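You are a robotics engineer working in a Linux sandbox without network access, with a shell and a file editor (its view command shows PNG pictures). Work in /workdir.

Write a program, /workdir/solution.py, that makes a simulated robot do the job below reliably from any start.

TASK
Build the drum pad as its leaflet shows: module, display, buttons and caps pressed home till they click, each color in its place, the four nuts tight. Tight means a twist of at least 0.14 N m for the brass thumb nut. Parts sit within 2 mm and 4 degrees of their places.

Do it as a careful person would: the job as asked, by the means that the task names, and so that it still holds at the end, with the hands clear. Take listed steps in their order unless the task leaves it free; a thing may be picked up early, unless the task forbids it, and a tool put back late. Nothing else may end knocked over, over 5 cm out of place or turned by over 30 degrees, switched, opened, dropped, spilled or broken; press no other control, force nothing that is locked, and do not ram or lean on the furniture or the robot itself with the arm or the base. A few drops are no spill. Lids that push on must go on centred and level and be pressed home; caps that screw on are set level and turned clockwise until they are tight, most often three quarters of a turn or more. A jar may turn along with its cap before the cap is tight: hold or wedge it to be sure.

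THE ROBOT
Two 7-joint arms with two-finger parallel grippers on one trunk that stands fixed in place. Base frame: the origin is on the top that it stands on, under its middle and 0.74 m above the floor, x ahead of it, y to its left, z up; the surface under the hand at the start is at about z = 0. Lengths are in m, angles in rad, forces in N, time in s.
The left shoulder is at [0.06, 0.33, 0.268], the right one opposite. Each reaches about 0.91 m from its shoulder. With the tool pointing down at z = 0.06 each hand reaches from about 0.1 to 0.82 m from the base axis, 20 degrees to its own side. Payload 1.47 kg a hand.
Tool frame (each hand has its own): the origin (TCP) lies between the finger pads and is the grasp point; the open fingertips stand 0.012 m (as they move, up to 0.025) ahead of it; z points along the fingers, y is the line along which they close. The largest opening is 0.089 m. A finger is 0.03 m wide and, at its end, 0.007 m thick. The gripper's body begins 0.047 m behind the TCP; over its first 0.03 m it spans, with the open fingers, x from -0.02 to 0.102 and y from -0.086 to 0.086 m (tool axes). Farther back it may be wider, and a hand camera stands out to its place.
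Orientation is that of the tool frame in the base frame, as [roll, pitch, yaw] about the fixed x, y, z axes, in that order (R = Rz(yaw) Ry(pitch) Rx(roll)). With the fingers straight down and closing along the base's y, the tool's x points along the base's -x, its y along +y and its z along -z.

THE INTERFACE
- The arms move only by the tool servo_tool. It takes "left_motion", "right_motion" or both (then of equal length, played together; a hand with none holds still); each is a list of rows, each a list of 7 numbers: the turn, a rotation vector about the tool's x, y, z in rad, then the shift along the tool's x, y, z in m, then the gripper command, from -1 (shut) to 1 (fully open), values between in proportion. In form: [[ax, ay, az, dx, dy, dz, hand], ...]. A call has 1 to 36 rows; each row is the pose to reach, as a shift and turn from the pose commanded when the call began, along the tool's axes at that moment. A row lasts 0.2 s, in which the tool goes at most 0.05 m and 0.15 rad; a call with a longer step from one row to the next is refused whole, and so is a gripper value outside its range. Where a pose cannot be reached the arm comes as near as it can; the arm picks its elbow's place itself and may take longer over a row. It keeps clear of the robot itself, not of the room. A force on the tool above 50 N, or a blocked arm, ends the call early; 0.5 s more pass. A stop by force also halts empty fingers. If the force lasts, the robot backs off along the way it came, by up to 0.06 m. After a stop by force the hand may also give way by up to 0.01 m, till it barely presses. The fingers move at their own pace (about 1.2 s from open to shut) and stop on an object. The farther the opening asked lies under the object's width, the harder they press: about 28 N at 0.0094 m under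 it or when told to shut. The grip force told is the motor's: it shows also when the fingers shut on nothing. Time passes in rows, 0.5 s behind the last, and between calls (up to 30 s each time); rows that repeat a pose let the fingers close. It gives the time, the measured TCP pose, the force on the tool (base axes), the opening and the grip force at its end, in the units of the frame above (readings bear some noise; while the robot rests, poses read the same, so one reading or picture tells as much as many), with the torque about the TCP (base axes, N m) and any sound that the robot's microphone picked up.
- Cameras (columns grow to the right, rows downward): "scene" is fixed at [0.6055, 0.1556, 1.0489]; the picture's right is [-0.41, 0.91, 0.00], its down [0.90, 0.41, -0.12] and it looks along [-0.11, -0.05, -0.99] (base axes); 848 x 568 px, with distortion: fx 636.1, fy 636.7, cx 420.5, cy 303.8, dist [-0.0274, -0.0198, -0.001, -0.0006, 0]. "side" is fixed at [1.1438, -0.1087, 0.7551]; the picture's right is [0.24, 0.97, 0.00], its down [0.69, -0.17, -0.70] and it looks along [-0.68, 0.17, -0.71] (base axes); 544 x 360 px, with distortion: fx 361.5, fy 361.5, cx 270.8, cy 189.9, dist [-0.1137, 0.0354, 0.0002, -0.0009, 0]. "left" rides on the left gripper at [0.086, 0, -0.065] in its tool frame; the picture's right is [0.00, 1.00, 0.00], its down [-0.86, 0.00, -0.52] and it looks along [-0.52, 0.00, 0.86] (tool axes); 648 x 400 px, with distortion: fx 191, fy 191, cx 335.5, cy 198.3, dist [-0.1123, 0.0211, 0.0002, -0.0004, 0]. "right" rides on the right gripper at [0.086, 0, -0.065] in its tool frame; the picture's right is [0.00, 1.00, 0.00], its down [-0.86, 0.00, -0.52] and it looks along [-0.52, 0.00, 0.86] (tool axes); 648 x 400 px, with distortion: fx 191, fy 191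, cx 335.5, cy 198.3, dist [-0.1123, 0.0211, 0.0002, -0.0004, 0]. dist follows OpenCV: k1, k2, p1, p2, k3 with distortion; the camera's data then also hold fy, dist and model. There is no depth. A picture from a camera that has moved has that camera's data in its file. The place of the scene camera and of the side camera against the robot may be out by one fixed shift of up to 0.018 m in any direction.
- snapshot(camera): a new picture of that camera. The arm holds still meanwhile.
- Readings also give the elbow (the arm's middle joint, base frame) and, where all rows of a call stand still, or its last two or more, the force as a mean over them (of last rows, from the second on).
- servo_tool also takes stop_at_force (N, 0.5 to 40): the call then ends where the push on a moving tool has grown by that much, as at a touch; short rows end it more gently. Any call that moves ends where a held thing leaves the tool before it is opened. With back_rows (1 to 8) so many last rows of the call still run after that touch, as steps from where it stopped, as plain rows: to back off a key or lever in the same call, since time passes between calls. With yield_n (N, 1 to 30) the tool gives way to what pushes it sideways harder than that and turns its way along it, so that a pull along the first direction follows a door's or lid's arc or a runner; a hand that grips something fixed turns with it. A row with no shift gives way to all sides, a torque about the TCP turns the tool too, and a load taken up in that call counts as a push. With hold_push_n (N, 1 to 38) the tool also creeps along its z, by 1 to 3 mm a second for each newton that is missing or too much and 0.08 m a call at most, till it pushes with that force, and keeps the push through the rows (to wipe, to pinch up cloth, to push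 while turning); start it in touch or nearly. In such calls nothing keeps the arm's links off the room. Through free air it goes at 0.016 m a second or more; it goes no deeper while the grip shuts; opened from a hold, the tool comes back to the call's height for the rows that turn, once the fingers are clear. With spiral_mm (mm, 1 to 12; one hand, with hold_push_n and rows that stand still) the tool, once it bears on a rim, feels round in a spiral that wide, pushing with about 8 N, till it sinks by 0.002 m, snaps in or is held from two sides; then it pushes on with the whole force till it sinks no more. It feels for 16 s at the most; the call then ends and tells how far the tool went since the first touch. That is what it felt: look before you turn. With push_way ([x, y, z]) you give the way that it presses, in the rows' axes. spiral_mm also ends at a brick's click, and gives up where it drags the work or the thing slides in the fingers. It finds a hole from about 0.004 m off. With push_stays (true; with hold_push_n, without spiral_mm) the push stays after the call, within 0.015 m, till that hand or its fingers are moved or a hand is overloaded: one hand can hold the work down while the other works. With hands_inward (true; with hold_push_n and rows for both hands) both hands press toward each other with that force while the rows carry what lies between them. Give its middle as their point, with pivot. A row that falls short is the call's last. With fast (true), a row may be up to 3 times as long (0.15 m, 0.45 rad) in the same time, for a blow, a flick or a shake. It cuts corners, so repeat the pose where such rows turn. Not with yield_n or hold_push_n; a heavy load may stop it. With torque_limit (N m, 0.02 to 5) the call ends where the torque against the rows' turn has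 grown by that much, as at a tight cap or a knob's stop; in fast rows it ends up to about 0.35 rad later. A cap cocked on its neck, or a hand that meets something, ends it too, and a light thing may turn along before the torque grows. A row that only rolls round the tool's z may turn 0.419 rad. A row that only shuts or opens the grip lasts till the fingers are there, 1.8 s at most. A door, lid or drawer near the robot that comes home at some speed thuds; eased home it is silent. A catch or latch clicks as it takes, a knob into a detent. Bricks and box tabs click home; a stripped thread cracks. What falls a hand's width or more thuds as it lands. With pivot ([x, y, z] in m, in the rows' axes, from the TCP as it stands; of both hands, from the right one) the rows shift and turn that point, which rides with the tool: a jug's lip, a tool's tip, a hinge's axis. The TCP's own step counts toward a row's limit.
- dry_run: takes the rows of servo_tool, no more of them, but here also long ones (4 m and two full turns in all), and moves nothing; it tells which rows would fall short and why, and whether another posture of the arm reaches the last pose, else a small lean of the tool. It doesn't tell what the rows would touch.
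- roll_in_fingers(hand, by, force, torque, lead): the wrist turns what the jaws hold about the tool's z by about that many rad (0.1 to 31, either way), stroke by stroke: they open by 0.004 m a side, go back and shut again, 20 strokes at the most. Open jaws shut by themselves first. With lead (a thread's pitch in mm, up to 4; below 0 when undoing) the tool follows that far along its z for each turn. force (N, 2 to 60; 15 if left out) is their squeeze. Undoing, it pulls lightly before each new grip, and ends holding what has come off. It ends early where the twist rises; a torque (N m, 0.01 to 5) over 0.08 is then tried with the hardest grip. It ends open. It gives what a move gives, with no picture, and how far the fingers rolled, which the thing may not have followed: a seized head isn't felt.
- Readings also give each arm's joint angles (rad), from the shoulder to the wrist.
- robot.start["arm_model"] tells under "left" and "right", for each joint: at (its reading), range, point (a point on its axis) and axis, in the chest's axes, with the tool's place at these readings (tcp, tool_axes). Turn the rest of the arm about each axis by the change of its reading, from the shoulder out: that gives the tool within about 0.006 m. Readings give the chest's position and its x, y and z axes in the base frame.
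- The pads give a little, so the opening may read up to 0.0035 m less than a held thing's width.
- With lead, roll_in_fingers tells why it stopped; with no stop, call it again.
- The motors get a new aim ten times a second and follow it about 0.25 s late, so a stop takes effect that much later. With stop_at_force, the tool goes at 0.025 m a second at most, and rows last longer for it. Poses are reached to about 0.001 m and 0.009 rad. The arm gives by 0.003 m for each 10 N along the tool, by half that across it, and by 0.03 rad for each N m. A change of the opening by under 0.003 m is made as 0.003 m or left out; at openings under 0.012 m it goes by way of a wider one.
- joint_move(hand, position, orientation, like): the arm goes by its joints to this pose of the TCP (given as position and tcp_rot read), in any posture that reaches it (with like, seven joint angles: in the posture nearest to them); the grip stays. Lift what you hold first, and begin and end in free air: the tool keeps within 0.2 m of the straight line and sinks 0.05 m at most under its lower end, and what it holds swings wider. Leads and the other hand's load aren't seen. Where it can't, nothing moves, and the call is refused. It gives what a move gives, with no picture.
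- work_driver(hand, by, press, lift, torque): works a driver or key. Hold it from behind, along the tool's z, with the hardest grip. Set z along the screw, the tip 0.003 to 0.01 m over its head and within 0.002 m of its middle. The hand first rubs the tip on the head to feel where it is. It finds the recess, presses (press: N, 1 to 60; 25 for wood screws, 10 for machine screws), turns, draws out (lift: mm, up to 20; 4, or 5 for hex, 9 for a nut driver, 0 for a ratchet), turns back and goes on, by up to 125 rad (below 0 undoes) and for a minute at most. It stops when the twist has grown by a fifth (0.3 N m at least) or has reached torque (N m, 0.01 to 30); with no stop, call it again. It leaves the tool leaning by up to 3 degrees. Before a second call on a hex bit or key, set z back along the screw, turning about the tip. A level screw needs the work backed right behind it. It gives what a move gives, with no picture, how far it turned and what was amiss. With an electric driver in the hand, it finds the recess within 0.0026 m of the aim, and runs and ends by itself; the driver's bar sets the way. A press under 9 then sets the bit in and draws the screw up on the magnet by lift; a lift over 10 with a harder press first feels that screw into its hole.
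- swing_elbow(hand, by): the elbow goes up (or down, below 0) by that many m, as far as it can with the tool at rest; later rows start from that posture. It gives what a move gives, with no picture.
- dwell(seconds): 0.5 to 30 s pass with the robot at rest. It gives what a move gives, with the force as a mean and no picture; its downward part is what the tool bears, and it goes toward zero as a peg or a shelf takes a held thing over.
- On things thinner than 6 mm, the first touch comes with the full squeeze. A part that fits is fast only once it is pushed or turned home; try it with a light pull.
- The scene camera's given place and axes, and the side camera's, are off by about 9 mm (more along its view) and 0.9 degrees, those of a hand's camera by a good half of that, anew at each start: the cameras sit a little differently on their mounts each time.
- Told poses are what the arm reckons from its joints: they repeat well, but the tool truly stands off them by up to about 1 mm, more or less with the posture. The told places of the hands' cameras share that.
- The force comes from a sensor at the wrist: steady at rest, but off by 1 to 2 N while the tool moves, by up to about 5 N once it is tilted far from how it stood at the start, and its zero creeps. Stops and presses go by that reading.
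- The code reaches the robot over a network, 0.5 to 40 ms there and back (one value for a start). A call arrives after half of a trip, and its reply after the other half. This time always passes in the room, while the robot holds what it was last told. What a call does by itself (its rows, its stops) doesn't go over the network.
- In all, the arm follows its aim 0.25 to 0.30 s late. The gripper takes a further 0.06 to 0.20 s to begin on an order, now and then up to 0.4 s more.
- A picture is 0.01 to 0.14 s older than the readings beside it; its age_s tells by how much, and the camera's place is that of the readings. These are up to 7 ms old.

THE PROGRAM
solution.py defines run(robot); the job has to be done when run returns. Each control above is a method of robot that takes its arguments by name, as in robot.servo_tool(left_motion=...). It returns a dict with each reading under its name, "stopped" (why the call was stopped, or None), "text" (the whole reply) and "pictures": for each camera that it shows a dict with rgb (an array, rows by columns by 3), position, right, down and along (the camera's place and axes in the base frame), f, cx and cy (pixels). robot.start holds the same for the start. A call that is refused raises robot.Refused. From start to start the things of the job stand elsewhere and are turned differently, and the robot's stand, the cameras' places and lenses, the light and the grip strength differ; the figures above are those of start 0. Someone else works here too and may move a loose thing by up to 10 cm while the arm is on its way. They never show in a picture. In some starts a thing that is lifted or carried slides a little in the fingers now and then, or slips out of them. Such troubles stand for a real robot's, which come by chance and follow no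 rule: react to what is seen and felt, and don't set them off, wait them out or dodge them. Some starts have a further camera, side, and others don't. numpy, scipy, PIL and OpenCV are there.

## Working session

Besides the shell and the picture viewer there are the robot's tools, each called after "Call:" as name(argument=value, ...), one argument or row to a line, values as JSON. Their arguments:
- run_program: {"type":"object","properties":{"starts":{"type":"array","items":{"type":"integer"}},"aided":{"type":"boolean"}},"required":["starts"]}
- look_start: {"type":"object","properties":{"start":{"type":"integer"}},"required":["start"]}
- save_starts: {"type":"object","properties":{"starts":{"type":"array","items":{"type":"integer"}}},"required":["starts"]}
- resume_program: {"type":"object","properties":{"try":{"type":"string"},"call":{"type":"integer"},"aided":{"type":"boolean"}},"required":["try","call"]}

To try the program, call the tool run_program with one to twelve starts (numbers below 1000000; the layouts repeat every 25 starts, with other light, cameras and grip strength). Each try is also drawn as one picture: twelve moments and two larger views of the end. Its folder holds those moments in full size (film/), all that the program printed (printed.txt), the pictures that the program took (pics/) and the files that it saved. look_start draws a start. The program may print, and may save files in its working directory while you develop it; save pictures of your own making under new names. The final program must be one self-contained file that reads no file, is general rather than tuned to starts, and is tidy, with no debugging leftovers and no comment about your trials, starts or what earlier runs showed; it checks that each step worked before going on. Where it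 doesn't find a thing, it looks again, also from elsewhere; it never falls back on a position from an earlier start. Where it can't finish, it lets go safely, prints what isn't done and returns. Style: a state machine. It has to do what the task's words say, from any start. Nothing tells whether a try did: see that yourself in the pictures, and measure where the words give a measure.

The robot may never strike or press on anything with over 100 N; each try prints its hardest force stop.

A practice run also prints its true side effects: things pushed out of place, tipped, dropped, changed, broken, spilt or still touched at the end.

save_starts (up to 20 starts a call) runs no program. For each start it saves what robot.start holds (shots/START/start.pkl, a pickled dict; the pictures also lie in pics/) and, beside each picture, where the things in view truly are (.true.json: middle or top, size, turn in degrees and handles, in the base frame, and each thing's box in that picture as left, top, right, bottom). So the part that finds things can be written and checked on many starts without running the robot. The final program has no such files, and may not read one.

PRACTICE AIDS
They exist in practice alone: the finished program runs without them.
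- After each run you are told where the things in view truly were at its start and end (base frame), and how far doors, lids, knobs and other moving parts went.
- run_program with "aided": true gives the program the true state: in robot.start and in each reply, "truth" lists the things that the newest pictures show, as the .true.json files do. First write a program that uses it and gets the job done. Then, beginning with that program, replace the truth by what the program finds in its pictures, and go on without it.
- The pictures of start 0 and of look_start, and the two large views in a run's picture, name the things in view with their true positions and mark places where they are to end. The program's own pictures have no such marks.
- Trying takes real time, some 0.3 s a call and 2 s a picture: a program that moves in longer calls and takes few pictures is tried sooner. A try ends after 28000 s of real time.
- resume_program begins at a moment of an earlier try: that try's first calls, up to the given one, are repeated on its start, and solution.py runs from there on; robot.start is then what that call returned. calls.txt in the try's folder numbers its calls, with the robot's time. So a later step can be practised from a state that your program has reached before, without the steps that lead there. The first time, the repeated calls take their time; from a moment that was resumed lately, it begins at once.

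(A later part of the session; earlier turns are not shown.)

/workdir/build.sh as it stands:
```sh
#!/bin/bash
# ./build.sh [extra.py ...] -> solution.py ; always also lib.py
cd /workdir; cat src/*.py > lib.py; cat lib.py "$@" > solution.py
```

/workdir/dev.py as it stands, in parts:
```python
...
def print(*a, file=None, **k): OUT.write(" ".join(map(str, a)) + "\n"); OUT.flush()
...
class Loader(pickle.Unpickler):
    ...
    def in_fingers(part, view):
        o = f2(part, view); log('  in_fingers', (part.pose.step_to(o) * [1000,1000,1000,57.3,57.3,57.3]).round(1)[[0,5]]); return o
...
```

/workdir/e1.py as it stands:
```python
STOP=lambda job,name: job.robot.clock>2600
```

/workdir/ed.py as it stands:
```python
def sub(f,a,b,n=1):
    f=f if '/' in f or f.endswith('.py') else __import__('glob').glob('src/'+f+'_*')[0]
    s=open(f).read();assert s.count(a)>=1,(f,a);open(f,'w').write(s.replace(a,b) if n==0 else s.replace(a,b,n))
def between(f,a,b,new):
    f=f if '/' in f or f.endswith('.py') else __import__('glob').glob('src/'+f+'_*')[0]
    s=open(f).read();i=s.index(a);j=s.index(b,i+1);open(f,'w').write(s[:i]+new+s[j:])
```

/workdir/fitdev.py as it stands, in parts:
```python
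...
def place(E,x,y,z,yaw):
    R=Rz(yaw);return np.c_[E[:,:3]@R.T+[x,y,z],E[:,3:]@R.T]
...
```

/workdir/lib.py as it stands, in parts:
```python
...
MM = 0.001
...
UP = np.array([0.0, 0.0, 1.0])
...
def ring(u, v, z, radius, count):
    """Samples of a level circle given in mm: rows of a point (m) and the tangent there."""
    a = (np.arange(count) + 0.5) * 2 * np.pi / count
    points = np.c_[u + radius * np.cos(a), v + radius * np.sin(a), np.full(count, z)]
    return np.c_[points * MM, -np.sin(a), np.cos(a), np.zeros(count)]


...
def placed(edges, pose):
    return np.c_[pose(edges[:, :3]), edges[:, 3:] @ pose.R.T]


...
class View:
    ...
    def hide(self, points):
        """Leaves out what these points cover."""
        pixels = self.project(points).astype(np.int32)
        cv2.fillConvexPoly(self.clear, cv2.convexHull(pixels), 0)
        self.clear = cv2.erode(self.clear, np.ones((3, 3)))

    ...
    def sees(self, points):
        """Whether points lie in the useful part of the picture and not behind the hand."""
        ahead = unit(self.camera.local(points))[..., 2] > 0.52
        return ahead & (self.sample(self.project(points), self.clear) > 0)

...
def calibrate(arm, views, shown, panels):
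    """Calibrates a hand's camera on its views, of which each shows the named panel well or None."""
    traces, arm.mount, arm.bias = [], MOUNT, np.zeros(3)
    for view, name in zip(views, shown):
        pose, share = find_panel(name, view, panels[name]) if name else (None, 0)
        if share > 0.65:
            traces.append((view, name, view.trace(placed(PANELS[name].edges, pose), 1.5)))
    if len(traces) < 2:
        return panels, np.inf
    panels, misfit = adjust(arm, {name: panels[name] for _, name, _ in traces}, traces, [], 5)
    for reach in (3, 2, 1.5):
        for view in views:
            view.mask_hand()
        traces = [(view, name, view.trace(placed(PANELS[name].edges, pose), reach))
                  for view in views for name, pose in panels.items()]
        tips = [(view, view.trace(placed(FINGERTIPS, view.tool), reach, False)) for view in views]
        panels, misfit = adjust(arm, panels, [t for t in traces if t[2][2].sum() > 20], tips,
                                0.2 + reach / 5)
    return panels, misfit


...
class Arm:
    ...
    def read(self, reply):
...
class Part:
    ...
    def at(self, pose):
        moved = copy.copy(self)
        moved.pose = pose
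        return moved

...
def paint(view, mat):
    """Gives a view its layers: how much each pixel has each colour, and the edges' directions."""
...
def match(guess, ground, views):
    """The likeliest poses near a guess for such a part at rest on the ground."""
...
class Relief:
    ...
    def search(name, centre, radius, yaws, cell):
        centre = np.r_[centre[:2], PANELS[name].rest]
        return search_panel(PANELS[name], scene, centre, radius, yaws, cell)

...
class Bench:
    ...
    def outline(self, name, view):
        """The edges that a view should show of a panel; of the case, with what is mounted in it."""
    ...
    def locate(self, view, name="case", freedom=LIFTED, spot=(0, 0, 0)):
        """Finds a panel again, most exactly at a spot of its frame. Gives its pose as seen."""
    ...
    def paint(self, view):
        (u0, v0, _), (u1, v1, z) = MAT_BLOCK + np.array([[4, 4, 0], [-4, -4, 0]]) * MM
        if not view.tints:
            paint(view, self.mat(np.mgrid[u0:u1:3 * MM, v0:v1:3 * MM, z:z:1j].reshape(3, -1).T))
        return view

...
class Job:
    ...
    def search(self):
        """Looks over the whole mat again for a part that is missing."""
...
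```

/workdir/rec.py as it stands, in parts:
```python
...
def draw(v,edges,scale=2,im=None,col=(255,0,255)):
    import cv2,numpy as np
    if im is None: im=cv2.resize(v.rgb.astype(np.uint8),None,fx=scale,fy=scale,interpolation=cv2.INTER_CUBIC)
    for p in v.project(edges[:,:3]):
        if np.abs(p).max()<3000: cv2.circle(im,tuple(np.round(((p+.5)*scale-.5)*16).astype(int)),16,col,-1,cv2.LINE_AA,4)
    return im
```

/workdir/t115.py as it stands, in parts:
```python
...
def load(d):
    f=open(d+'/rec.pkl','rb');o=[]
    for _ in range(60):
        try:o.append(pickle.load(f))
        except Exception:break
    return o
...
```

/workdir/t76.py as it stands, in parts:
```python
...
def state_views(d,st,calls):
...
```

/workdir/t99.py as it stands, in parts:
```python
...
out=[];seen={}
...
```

```bash
cd /workdir && cat > p1.py <<'E'
from ed import *
sub('c','for reach in (3, 2, 1.5):','for reach in (5, 3, 2, 1.5):')
sub('c','if share > 0.65:','if share > 0.72:')
E
python3 p1.py
for s in 223:298 228:205 242:222; do d=runs/034_start${s%:*}; n=${s#*:}; grep -B14 -m1 "didn't close" $d/out.txt | grep -v look | cut -c1-170 | grep -E "STATE|part|SETB|#$((n-1)) |#$((n-2)) |#$n "; grep -A40 -m1 "didn't close" $d/out.txt | grep -m1 "part sc" | cut -c1-150; done; echo; for s in 220 223 224 226 242; do awk '/^STATE/{st=$0} /^  held/{h=$0;n=0} /in_fingers/{f=$0} /  plate ERR/{p=$0} /^  pressed/{n++} /^  height/{if(n>1 && st~/nut|button/)print FILENAME,n,substr(st,7,60),"\n   ",f,h,"\n   ",p,$0}' runs/034_start$s/out.txt; done | cut -c1-170
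```

```text
STATE #288 468.2 inspect the brass nut at (100, 72) wall 1071
  part sc 0.88 lead 0.28 tilt 0 r FIT c0.2 pick(l0 r0) put(l0 R0.48) ERR [ 0.51  0.92 -0.51] tilt 0.0/0 yaw 17.00
STATE #292 472.2 take_part the brass nut at (100, 72) wall 1076
     #296 478.8 r servo n10 [ 589.3 -400.    36.8] w27.5 F [0.1, 0.2, -0.3] Tz 0.01 q3 0.024 {'stop_at_force': 6} 
     #297 480.2 r servo n1 [ 589.3 -400.    36.8] w0.0 F [0.0, 0.0, 0.2] Tz 0.01 q3 0.024  
     #298 481.5 r servo n1 [ 589.4 -400.    36.8] w26.9 F [0.0, -0.1, 0.0] Tz 0.01 q3 0.024  
SETBACK the brass nut at (100, 72) the fingers didn't close on it as they should
  part sc 0.79 lead 0.26 tilt 0 r FIT c0.6 pick(l0 r0) put(l0 R0.48) ERR [ 0.67  0.62 -0.5 ] tilt 0.0/0 yaw 19.00
STATE #194 312.9 inspect the brass nut at (100, 72) wall 841
  part sc 0.74 lead 0.10 tilt 0 l FIT c0.2 pick(l0 r0) put(l0 R0.46) ERR [-0.92  0.49 -0.49] tilt 0.0/0 yaw 74.00
STATE #201 322.1 take_part the brass nut at (100, 72) wall 856
     #203 330.9 l servo n10 [671.8  37.2  37.7] w26.9 F [-0.1, 0.1, 0.0] Tz 0.01 q3 0.274 {'stop_at_force': 6} 
     #204 332.3 l servo n1 [671.8  37.2  37.6] w0.0 F [-0.1, 0.0, 0.0] Tz 0.01 q3 0.274  
     #205 333.5 l servo n1 [671.8  37.2  37.5] w26.9 F [0.0, -0.1, 0.0] Tz 0.01 q3 0.274  
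SETBACK the brass nut at (100, 72) the fingers didn't close on it as they should
  part sc 0.56 lead 0.11 tilt 0 l FIT c0.2 pick(l0 r0) put(l0 R0.46) ERR [-1.23 -0.22 -0.5 ] tilt 0.0/0 yaw 1.00
STATE #213 356.5 inspect the brass nut at (100, 72) wall 855
  part sc 0.91 lead 0.27 tilt 0 r FIT c0.3 pick(l0 r0) put(l0 R0.48) ERR [ 0.96  0.44 -0.5 ] tilt 0.0/0 yaw 26.00
STATE #217 361.2 take_part the brass nut at (100, 72) wall 862
     #220 367.0 r servo n10 [537.4  38.3  37.6] w28.0 F [-0.2, 0.3, 0.3] Tz 0.0 q3 0.169 {'stop_at_force': 6} 
     #221 368.3 r servo n1 [537.5  38.3  37.5] w0.0 F [-0.2, 0.1, 0.1] Tz 0.0 q3 0.169  
     #222 369.7 r servo n1 [537.5  38.3  37.5] w26.9 F [-0.2, 0.1, 0.0] Tz 0.0 q3 0.169  
SETBACK the brass nut at (100, 72) the fingers didn't close on it as they should
  part sc 0.74 lead 0.14 tilt 0 r FIT c0.3 pick(l0 r0) put(l0 R0.48) ERR [ 0.39  0.61 -0.49] tilt 0.0/0 yaw 31.00

runs/034_start220/out.txt 4 #154 235.6 fit_part the brass nut at (-100, -72) wall 569 
      in_fingers [-0.2 -0. ]   held [-0.14  0.01 22.1 ] [ 0.   -0.   -0.01] ERR [-0.59 -0.45  0.31] tilt 0.1/0 yaw -56.21 
       plate ERR [ 0.68 -1.65  2.  ] tilt 0.0/0 yaw -0.06   height 4.5 clicked False xy [-1.41  0.87]
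runs/034_start223/out.txt 4 #380 617.6 fit_part the brass nut at (100, -72) wall 1395 
      in_fingers [-0.5 -0. ]   held [-0.96  0.01 21.93] [-0.   -0.   -0.72] ERR [-0.14  1.02  0.01] tilt 0.0/1 yaw 127.31 
       plate ERR [0.34 1.98 2.  ] tilt 0.0/0 yaw -0.55   height 4.6 clicked False xy [-2.52 -0.  ]
runs/034_start223/out.txt 2 #983 1546.3 fit_part the blue button at (72, -50) wall 3153 
      in_fingers [-0.1  0. ]   held [-0.02  0.02 37.7 ] [-0.   -0.   -0.21] ERR [ 0.39  1.53 -0.56] tilt 0.2/0 yaw -57.38 
       plate ERR [0.37 1.2  2.  ] tilt 0.0/0 yaw -0.19   height -0.2 clicked True xy [0.62 0.34]
runs/034_start224/out.txt 4 #277 422.9 fit_part the brass nut at (100, -72) wall 1048 
      in_fingers [0.3 0. ]   held [ 0.58  0.02 22.85] [ 0.    0.   -0.45] ERR [-0.55  0.26 -0.6 ] tilt 0.3/1 yaw 97.29 
       plate ERR [ 0.3  -0.06  2.  ] tilt 0.0/0 yaw -0.01   height 4.3 clicked False xy [-1.09 -0.43]
runs/034_start226/out.txt 3 #285 443.8 fit_part the brass nut at (100, -72) wall 1113 
      in_fingers [-0.1  0. ]   held [-0.33 -0.01 22.31] [-0.  -0.  -0.7] ERR [-0.67  0.11  0.19] tilt 0.3/0 yaw 76.02 
       plate ERR [0.67 0.91 2.  ] tilt 0.0/0 yaw -0.86   height 4.4 clicked False xy [-0.82  0.31]
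runs/034_start242/out.txt 7 #321 537.0 fit_part the brass nut at (100, -72) wall 1184 
      in_fingers [ 0.1 -0. ]   held [-0.03  0.   22.26] [ 0.    0.   -0.93] ERR [ 0.8   0.38 -0.2 ] tilt 0.2/0 yaw 38.42 
       plate ERR [2.12 2.02 2.  ] tilt 0.0/0 yaw -0.47   height 14.1 clicked False xy [ 1.66 -0.94]
runs/034_start242/out.txt 6 #393 595.8 fit_part the brass nut at (100, -72) wall 1343 
      in_fingers [-0.1 -0. ]   held [-0.14 -0.01 22.26] [-0.    0.   -0.77] ERR [ 0.51  0.4  -0.6 ] tilt 0.2/3 yaw 37.51 
       plate ERR [2.25 1.68 2.  ] tilt 0.0/0 yaw -0.30   height 4.3 clicked False xy [-2.23  0.33]
runs/034_start242/out.txt 4 #875 1316.5 fit_part the white button at (-24, -50) wall 270 
      in_fingers [-1.1  0. ]   held [-0.96  0.01 38.18] [ 0.    0.   -0.02] ERR [ 0.21  1.01 -0.15] tilt 0.1/0 yaw -64.00 
       plate ERR [1.12 0.49 2.  ] tilt 0.0/0 yaw 0.06   height -0.5 clicked True xy [0.15 0.17]
runs/034_start242/out.txt 4 #1020 1486.6 fit_part the blue button at (72, -50) wall 3029 
      in_fingers [-0.  0.]   held [-0.45  0.01 38.08] [0.01 0.01 0.08] ERR [0.59 0.86 0.05] tilt 0.2/0 yaw 108.22 
       plate ERR [ 1.72 -0.01  2.  ] tilt 0.0/0 yaw 0.00   height 0.0 clicked True xy [-0.3   0.08]
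```

```bash
cd /workdir && cat > t117.py <<'E'
import glob,re,collections,numpy as np
for run in ('019','021','028','030','034'):
    R=collections.defaultdict(list)
    for d in sorted(glob.glob('runs/%s_start*'%run)):
        st=None
        for l in open(d+'/out.txt'):
            if l.startswith('STATE'):
                m=re.search(r'fit_part the brass nut at \((.*?)\)',l);st=m and m[1]
            if not st:continue
            if l.startswith('  held'):n=0;yaw=float(re.findall(r'\[(.*?)\]',l)[1].split()[2])
            if l.startswith('  pressed'):n+=1
            m=re.match(r'\s+#\d+ \S+ (\w)',l)
            if m and m[1] in 'lr' and 'look' not in l:side=m[1]
            m=re.match(r'  height (\S+) clicked \w+ xy \[(.*)\]',l)
            if m:R[st].append([n,*map(float,m[2].split()),yaw,side=='l'])
    for k in sorted(R):
        A=np.array(R[k]);print(run,'%-10s'%k,len(A),'hopped',(A[:,0]>1).sum(),'xy',A[:,1:3].mean(0).round(2),A[:,1:3].std(0).round(2),'yaw corr',A[:,3].mean().round(2),'left',A[:,4].sum())
E
python3 t117.py; grep -E "^STATE|SETB|part sc" runs/034_start228/out.txt | sed -n '/#34[0-9]/,/#46[0-9]/p' | cut -c1-130 | head -24
```

```text
019 -100, -72  10 hopped 4 xy [-0.57  0.32] [0.63 0.62] yaw corr -0.06 left 2.0
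019 -100, 72   10 hopped 1 xy [-0.19  0.31] [0.31 0.56] yaw corr -0.03 left 4.0
019 100, -72   10 hopped 1 xy [-0.23 -0.16] [0.89 0.45] yaw corr -0.05 left 2.0
019 100, 72    10 hopped 2 xy [-0.54 -0.14] [0.64 0.44] yaw corr -0.18 left 1.0
021 -100, -72  10 hopped 1 xy [-0.41  0.3 ] [0.64 0.46] yaw corr 0.1 left 3.0
021 -100, 72   10 hopped 0 xy [-0.3   0.19] [0.42 0.38] yaw corr 0.16 left 5.0
021 100, -72   10 hopped 3 xy [-0.73  0.07] [0.68 0.42] yaw corr -0.16 left 2.0
021 100, 72    10 hopped 1 xy [-0.56 -0.1 ] [0.71 0.3 ] yaw corr -0.13 left 2.0
028 -100, -72  9 hopped 1 xy [-0.26  0.26] [0.48 0.21] yaw corr 0.05 left 1.0
028 -100, 72   8 hopped 1 xy [-0.39  0.16] [0.64 0.48] yaw corr 0.21 left 2.0
028 100, -72   8 hopped 4 xy [-1.06  0.08] [0.54 0.51] yaw corr -0.24 left 0.0
028 100, 72    9 hopped 3 xy [-0.31  0.27] [0.54 0.47] yaw corr -0.13 left 5.0
030 -100, -72  8 hopped 1 xy [-0.45  0.28] [0.82 0.38] yaw corr -0.06 left 2.0
030 -100, 72   8 hopped 0 xy [0.24 0.27] [0.41 0.32] yaw corr 0.1 left 4.0
030 100, -72   8 hopped 2 xy [-0.85  0.07] [0.97 0.41] yaw corr -0.16 left 1.0
030 100, 72    8 hopped 1 xy [-0.09 -0.21] [0.73 0.24] yaw corr -0.21 left 1.0
034 -100, -72  9 hopped 1 xy [-0.22  0.15] [0.63 0.55] yaw corr 0.02 left 3.0
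034 -100, 72   9 hopped 0 xy [0.12 0.12] [0.5  0.31] yaw corr 0.07 left 6.0
034 100, -72   10 hopped 5 xy [-0.68 -0.11] [1.15 0.36] yaw corr -0.39 left 2.0
034 100, 72    9 hopped 0 xy [-0.04 -0.04] [0.27 0.34] yaw corr -0.19 left 1.0
```

```bash
cd /workdir && ./build.sh dev.py e1.py && cat > t118.py <<'E'
from t76 import *
ims=[]
for s,n in((242,321),(223,380),(224,277),(226,285)):
    d='runs/034_start%d'%s
    job,V=state_views(d,'%d_fit_part.pkl'%n,range(n,n+8));v=job.bench.paint(V[0]);arm=job.arm
    tool=v.tool;held=in_fingers(job.part.at(job.held),v);v.hide(tool(job.part.at(held).skin))
    edges=job.bench.outline('case',v)[0];old=job.bench.case
    pose=job.bench.locate(v,spot=job.place.p+UP*(.011-.0065))
    print(s,'seat moved (tool axes)',(tool.R.T@((job.bench.case*job.place).p-(old*job.place).p)/MM).round(2),'seen z',((pose.p-old.p)/MM).round(1),'seen',v.sees(pose(edges[:,:3])).sum())
    im=rec.draw(v,placed(edges[v.sees(pose(edges[:,:3]))],pose),2,col=(255,0,255))
    rec.draw(v,placed(ring(100,-72,15,2.5,10),pose),2,im,col=(0,255,0))
    ims.append(im[60:660,250:1050])
cv2.imwrite('v/a.png',np.vstack([np.hstack(ims[:2]),np.hstack(ims[2:])])[...,::-1])
E
OMP_NUM_THREADS=1 python3 t118.py; grep -E "^STATE|SETB|part sc" runs/034_start228/out.txt | grep -A22 -m1 "nut at (-100, 72)" | cut -c1-130
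```

```text
242 seat moved (tool axes) [ 2.99  1.05 -0.01] seen z [1.9 2.1 0.6] seen 64
223 seat moved (tool axes) [ 2.13  0.33 -0.  ] seen z [0.8 1.7 0. ] seen 67
224 seat moved (tool axes) [1.   1.06 0.01] seen z [1.2 1.  1. ] seen 47
226 seat moved (tool axes) [2.08 1.21 0.  ] seen z [1.8 1.3 1. ] seen 63
STATE #355 579.1 search the brass nut at (-100, 72) wall 1436
SETBACK the brass nut at (-100, 72) it is nowhere to be seen
STATE #384 607.5 recover the brass nut at (-100, 72) wall 1501
STATE #387 639.4 search the brass nut at (-100, 72) wall 1524
SETBACK the brass nut at (-100, 72) it is nowhere to be seen
STATE #413 662.0 recover the brass nut at (-100, 72) wall 1578
STATE #418 695.7 search the brass nut at (-100, 72) wall 1602
STATE #447 721.9 inspect the brass nut at (-100, 72) wall 1654
  part sc 0.83 lead 0.26 tilt 0 l FIT c0.2 pick(l0 r0) put(l0 R0.60) ERR [-0.01  0.58 -0.5 ] tilt 0.0/0 yaw 76.00
STATE #451 752.2 take_part the brass nut at (-100, 72) wall 1682
STATE #454 761.7 fit_part the brass nut at (-100, 72) wall 1691
STATE #467 774.5 screw the brass nut at (-100, 72) wall 1724
STATE #512 859.9 inspect the red button at (-72, -8) wall 1962
  part sc 0.73 lead 0.34 tilt 84 l stage c6.6 pick(l-14 r0) put(l69 R0.45) ERR [0.17 0.94 0.5 ] tilt 84.0/84 yaw 114.23
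STATE #518 866.8 take_part the red button at (-72, -8) wall 1972
STATE #521 873.6 set_down the red button at (-72, -8) wall 1982
STATE #529 886.7 inspect the red button at (-72, -8) wall 2001
  part sc 0.83 lead 0.27 tilt 0 l FIT c0.3 pick(l0 r0) put(l0 R0.63) ERR [-0.63  0.77  0.25] tilt 0.0/0 yaw -86.00
STATE #533 891.6 take_part the red button at (-72, -8) wall 2008
STATE #536 897.9 fit_part the red button at (-72, -8) wall 2015
STATE #551 915.4 press the red button at (-72, -8) wall 2059
STATE #552 916.3 inspect the yellow button at (-24, -8) wall 2059
  part sc 0.49 lead 0.18 tilt 84 l stage c8.9 pick(l-7 r-15) put(l70 R0.45) ERR [-0.43  0.22  0.51] tilt 84.0/84 yaw 112.38
```

View /workdir/v/a.png

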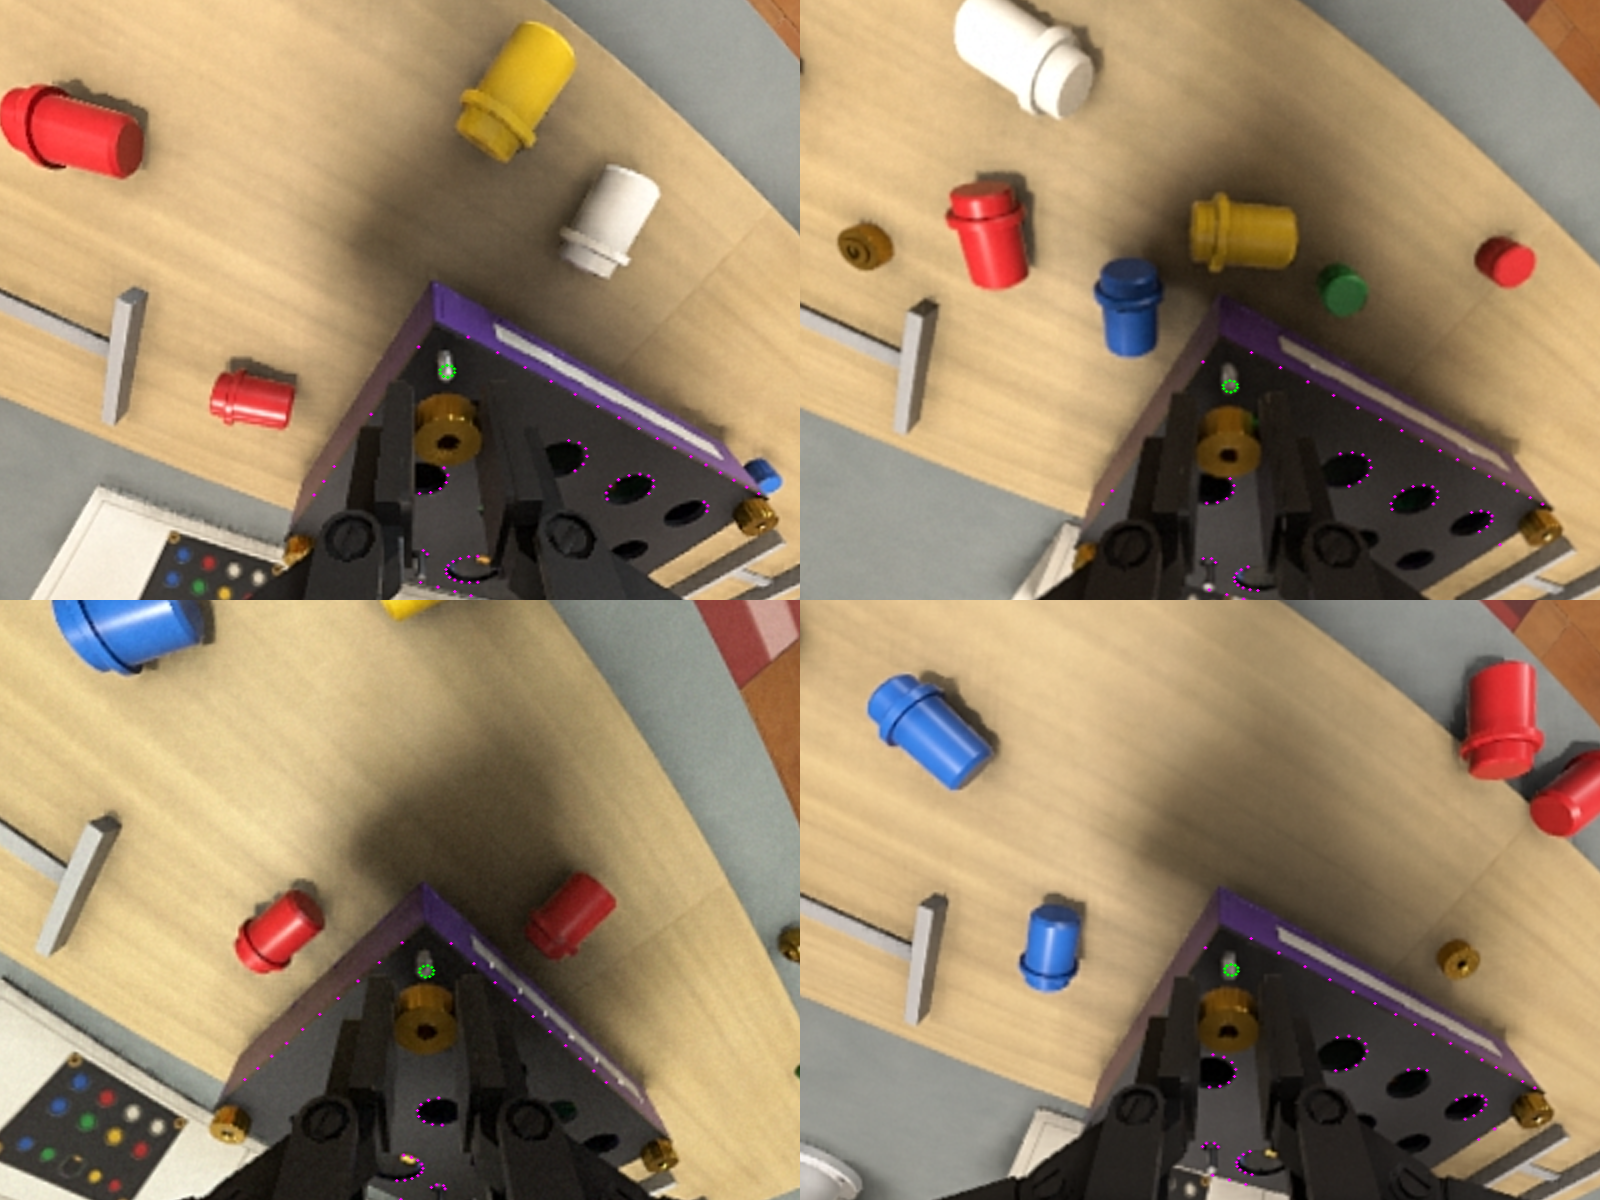

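```bash
cd /workdir && grep -n "def frame" -A14 src/a_geometry.py; cat > mk119.py <<'E'
from t76 import *
import glob,re
out=[]
for d in sorted(glob.glob('runs/034_start*')+glob.glob('runs/030_start*')+glob.glob('runs/028_start*'))[int(sys.argv[1])::2]:
    L=open(d+'/out.txt').read().splitlines();r=rec.load(d)
    class Rb: start=r[0][2]
    for i,l in enumerate(L):
        m=re.match(r'STATE #(\d+) \S+ fit_part the \w+ (nut|button|cap) at \((.*?)\)',l)
        if not m:continue
        n=int(m[1]);look=None;k=0;last=n
        for x in L[i+1:]:
            if x.startswith('STATE') or x.startswith('SETB'):break
            q=re.match(r'\s+#(\d+) ',x)
            if q:last=int(q[1])
            if q and 'look' in x:look=last
            if x.startswith('  pressed'):k+=1
            if x.startswith('  height'):end=last;h=float(x.split()[1])
        if not look or not k or not (x.startswith('STATE') and ('screw' in x or 'press' in x)):continue
        if m[2]!='nut' and k==1 and (n%4):continue
        before=max(j for j in range(look) if not isinstance(r[j][2],tuple) and 'left_position' in r[j][2])
        out.append(dict(d=d,n=n,kind=m[2],at=m[3],hops=k,start=r[0][2] if 0 else None,before=r[before][2],look=r[look][2],end=r[end][2]))
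pickle.dump(out,open('seat%s.pkl'%sys.argv[1],'wb'));print(len(out))
E
(OMP_NUM_THREADS=1 python3 mk119.py 0 & OMP_NUM_THREADS=1 python3 mk119.py 1; wait)
```

```text
180:def frame(u, v, z, width, depth, across, along):
181-    """Samples of a level rectangle given in mm, in the form of ring()."""
182-    corners = [(u + i * width / 2, v + j * depth / 2, z)
183-               for i, j in ((-1, -1), (1, -1), (1, 1), (-1, 1))]
184-    return np.vstack([line(corners[k], corners[(k + 1) % 4], (across, along)[k % 2])
185-                      for k in range(4)])
186-
187-
188-def placed(edges, pose):
189-    return np.c_[pose(edges[:, :3]), edges[:, 3:] @ pose.R.T]
190-
191-
192-def box_points(low, high, spacing):
193-    """Points on the faces of a box."""
194-    ticks = [np.linspace(a, b, max(2, int(np.ceil(abs(b - a) / spacing)) + 1))
91
121
```

```bash
cd /workdir && ls && wc -l src/*.py && cat build.sh
```

```text
base.py
box.pkl
box2.pkl
build.sh
cal.py
dev.py
disp.pkl
ds.py
e1.py
e2.py
e3.py
e4.py
ed.py
endsheet.py
final_v1.py
final_v2.py
fitdev.py
fits18.pkl
fits19.pkl
gaps.pkl
hops.pkl
hops2.pkl
ih.py
inhand.pkl
insp.pkl
jb.py
leaf.pkl
lean.pkl
lean2.pkl
lg
lib.py
lib_before_wrap.py
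mk109.py
mk119.py
mk33.py
mk77.py
nuts.pkl
o1.txt
o110_0.pkl
o110_1.pkl
o115_0.pkl
o115_1.pkl
o2.txt
o34.pkl
o36.pkl
o99_0.pkl
o99_1.pkl
out.txt
p1.py
panels.pkl
par1.pkl
pics
rec.py
runs
scenes.pkl
seat0.pkl
seat1.pkl
shots
show.sh
sm
sm4
solution.py
src
src_c10
src_c11a
src_c12a
src_c12b
src_c12c
src_c13a
src_c6
src_c8
src_c9
start0
t.py
t10.py
t100.py
t101.py
t102.py
t103.py
t104.py
t105.py
t106.py
t107.py
t108.py
t109.py
t11.py
t110.py
t111.py
t112.py
t113.py
t114.py
t115.py
t116.py
t117.py
t118.py
t12.py
t13.py
t14.py
t15.py
t16.py
t2.py
t20.py
t21.py
t22.py
t23.py
t24.py
t25.py
t26.py
t27.py
t28.py
t29.py
t3.py
t30.py
t31.py
t32.py
t33.py
t34.py
t35.py
t36.py
t37.py
t38.py
t39.py
t4.py
t40.py
t41.py
t42.py
t43.py
t44.py
t45.py
t46.py
t47.py
t48.py
t49.py
t5.py
t50.py
t51.py
t52.py
t53.py
t54.py
t55.py
t56.py
t57.py
t58.py
t59.py
t6.py
t60.py
t61.py
t62.py
t63.py
t64.py
t65.py
t66.py
t67.py
t68.py
t69.py
t7.py
t70.py
t71.py
t72.py
t73.py
t74.py
t75.py
t76.py
t77.py
t78.py
t79.py
t8.py
t80.py
t81.py
t82.py
t83.py
t84.py
t85.py
t86.py
t87.py
t88.py
t89.py
t9.py
t90.py
t91.py
t92.py
t93.py
t94.py
t95.py
t96.py
t97.py
t98.py
t99.py
truth.py
unused.py
v
vis.py
   221 src/a_geometry.py
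   265 src/b_kit.py
   256 src/c_view.py
   295 src/d_arm.py
   339 src/e_parts.py
   231 src/f_bench.py
   291 src/g_plan.py
   449 src/h_job.py
  2347 total
#!/bin/bash
# ./build.sh [extra.py ...] -> solution.py ; always also lib.py
cd /workdir; cat src/*.py > lib.py; cat lib.py "$@" > solution.py
```

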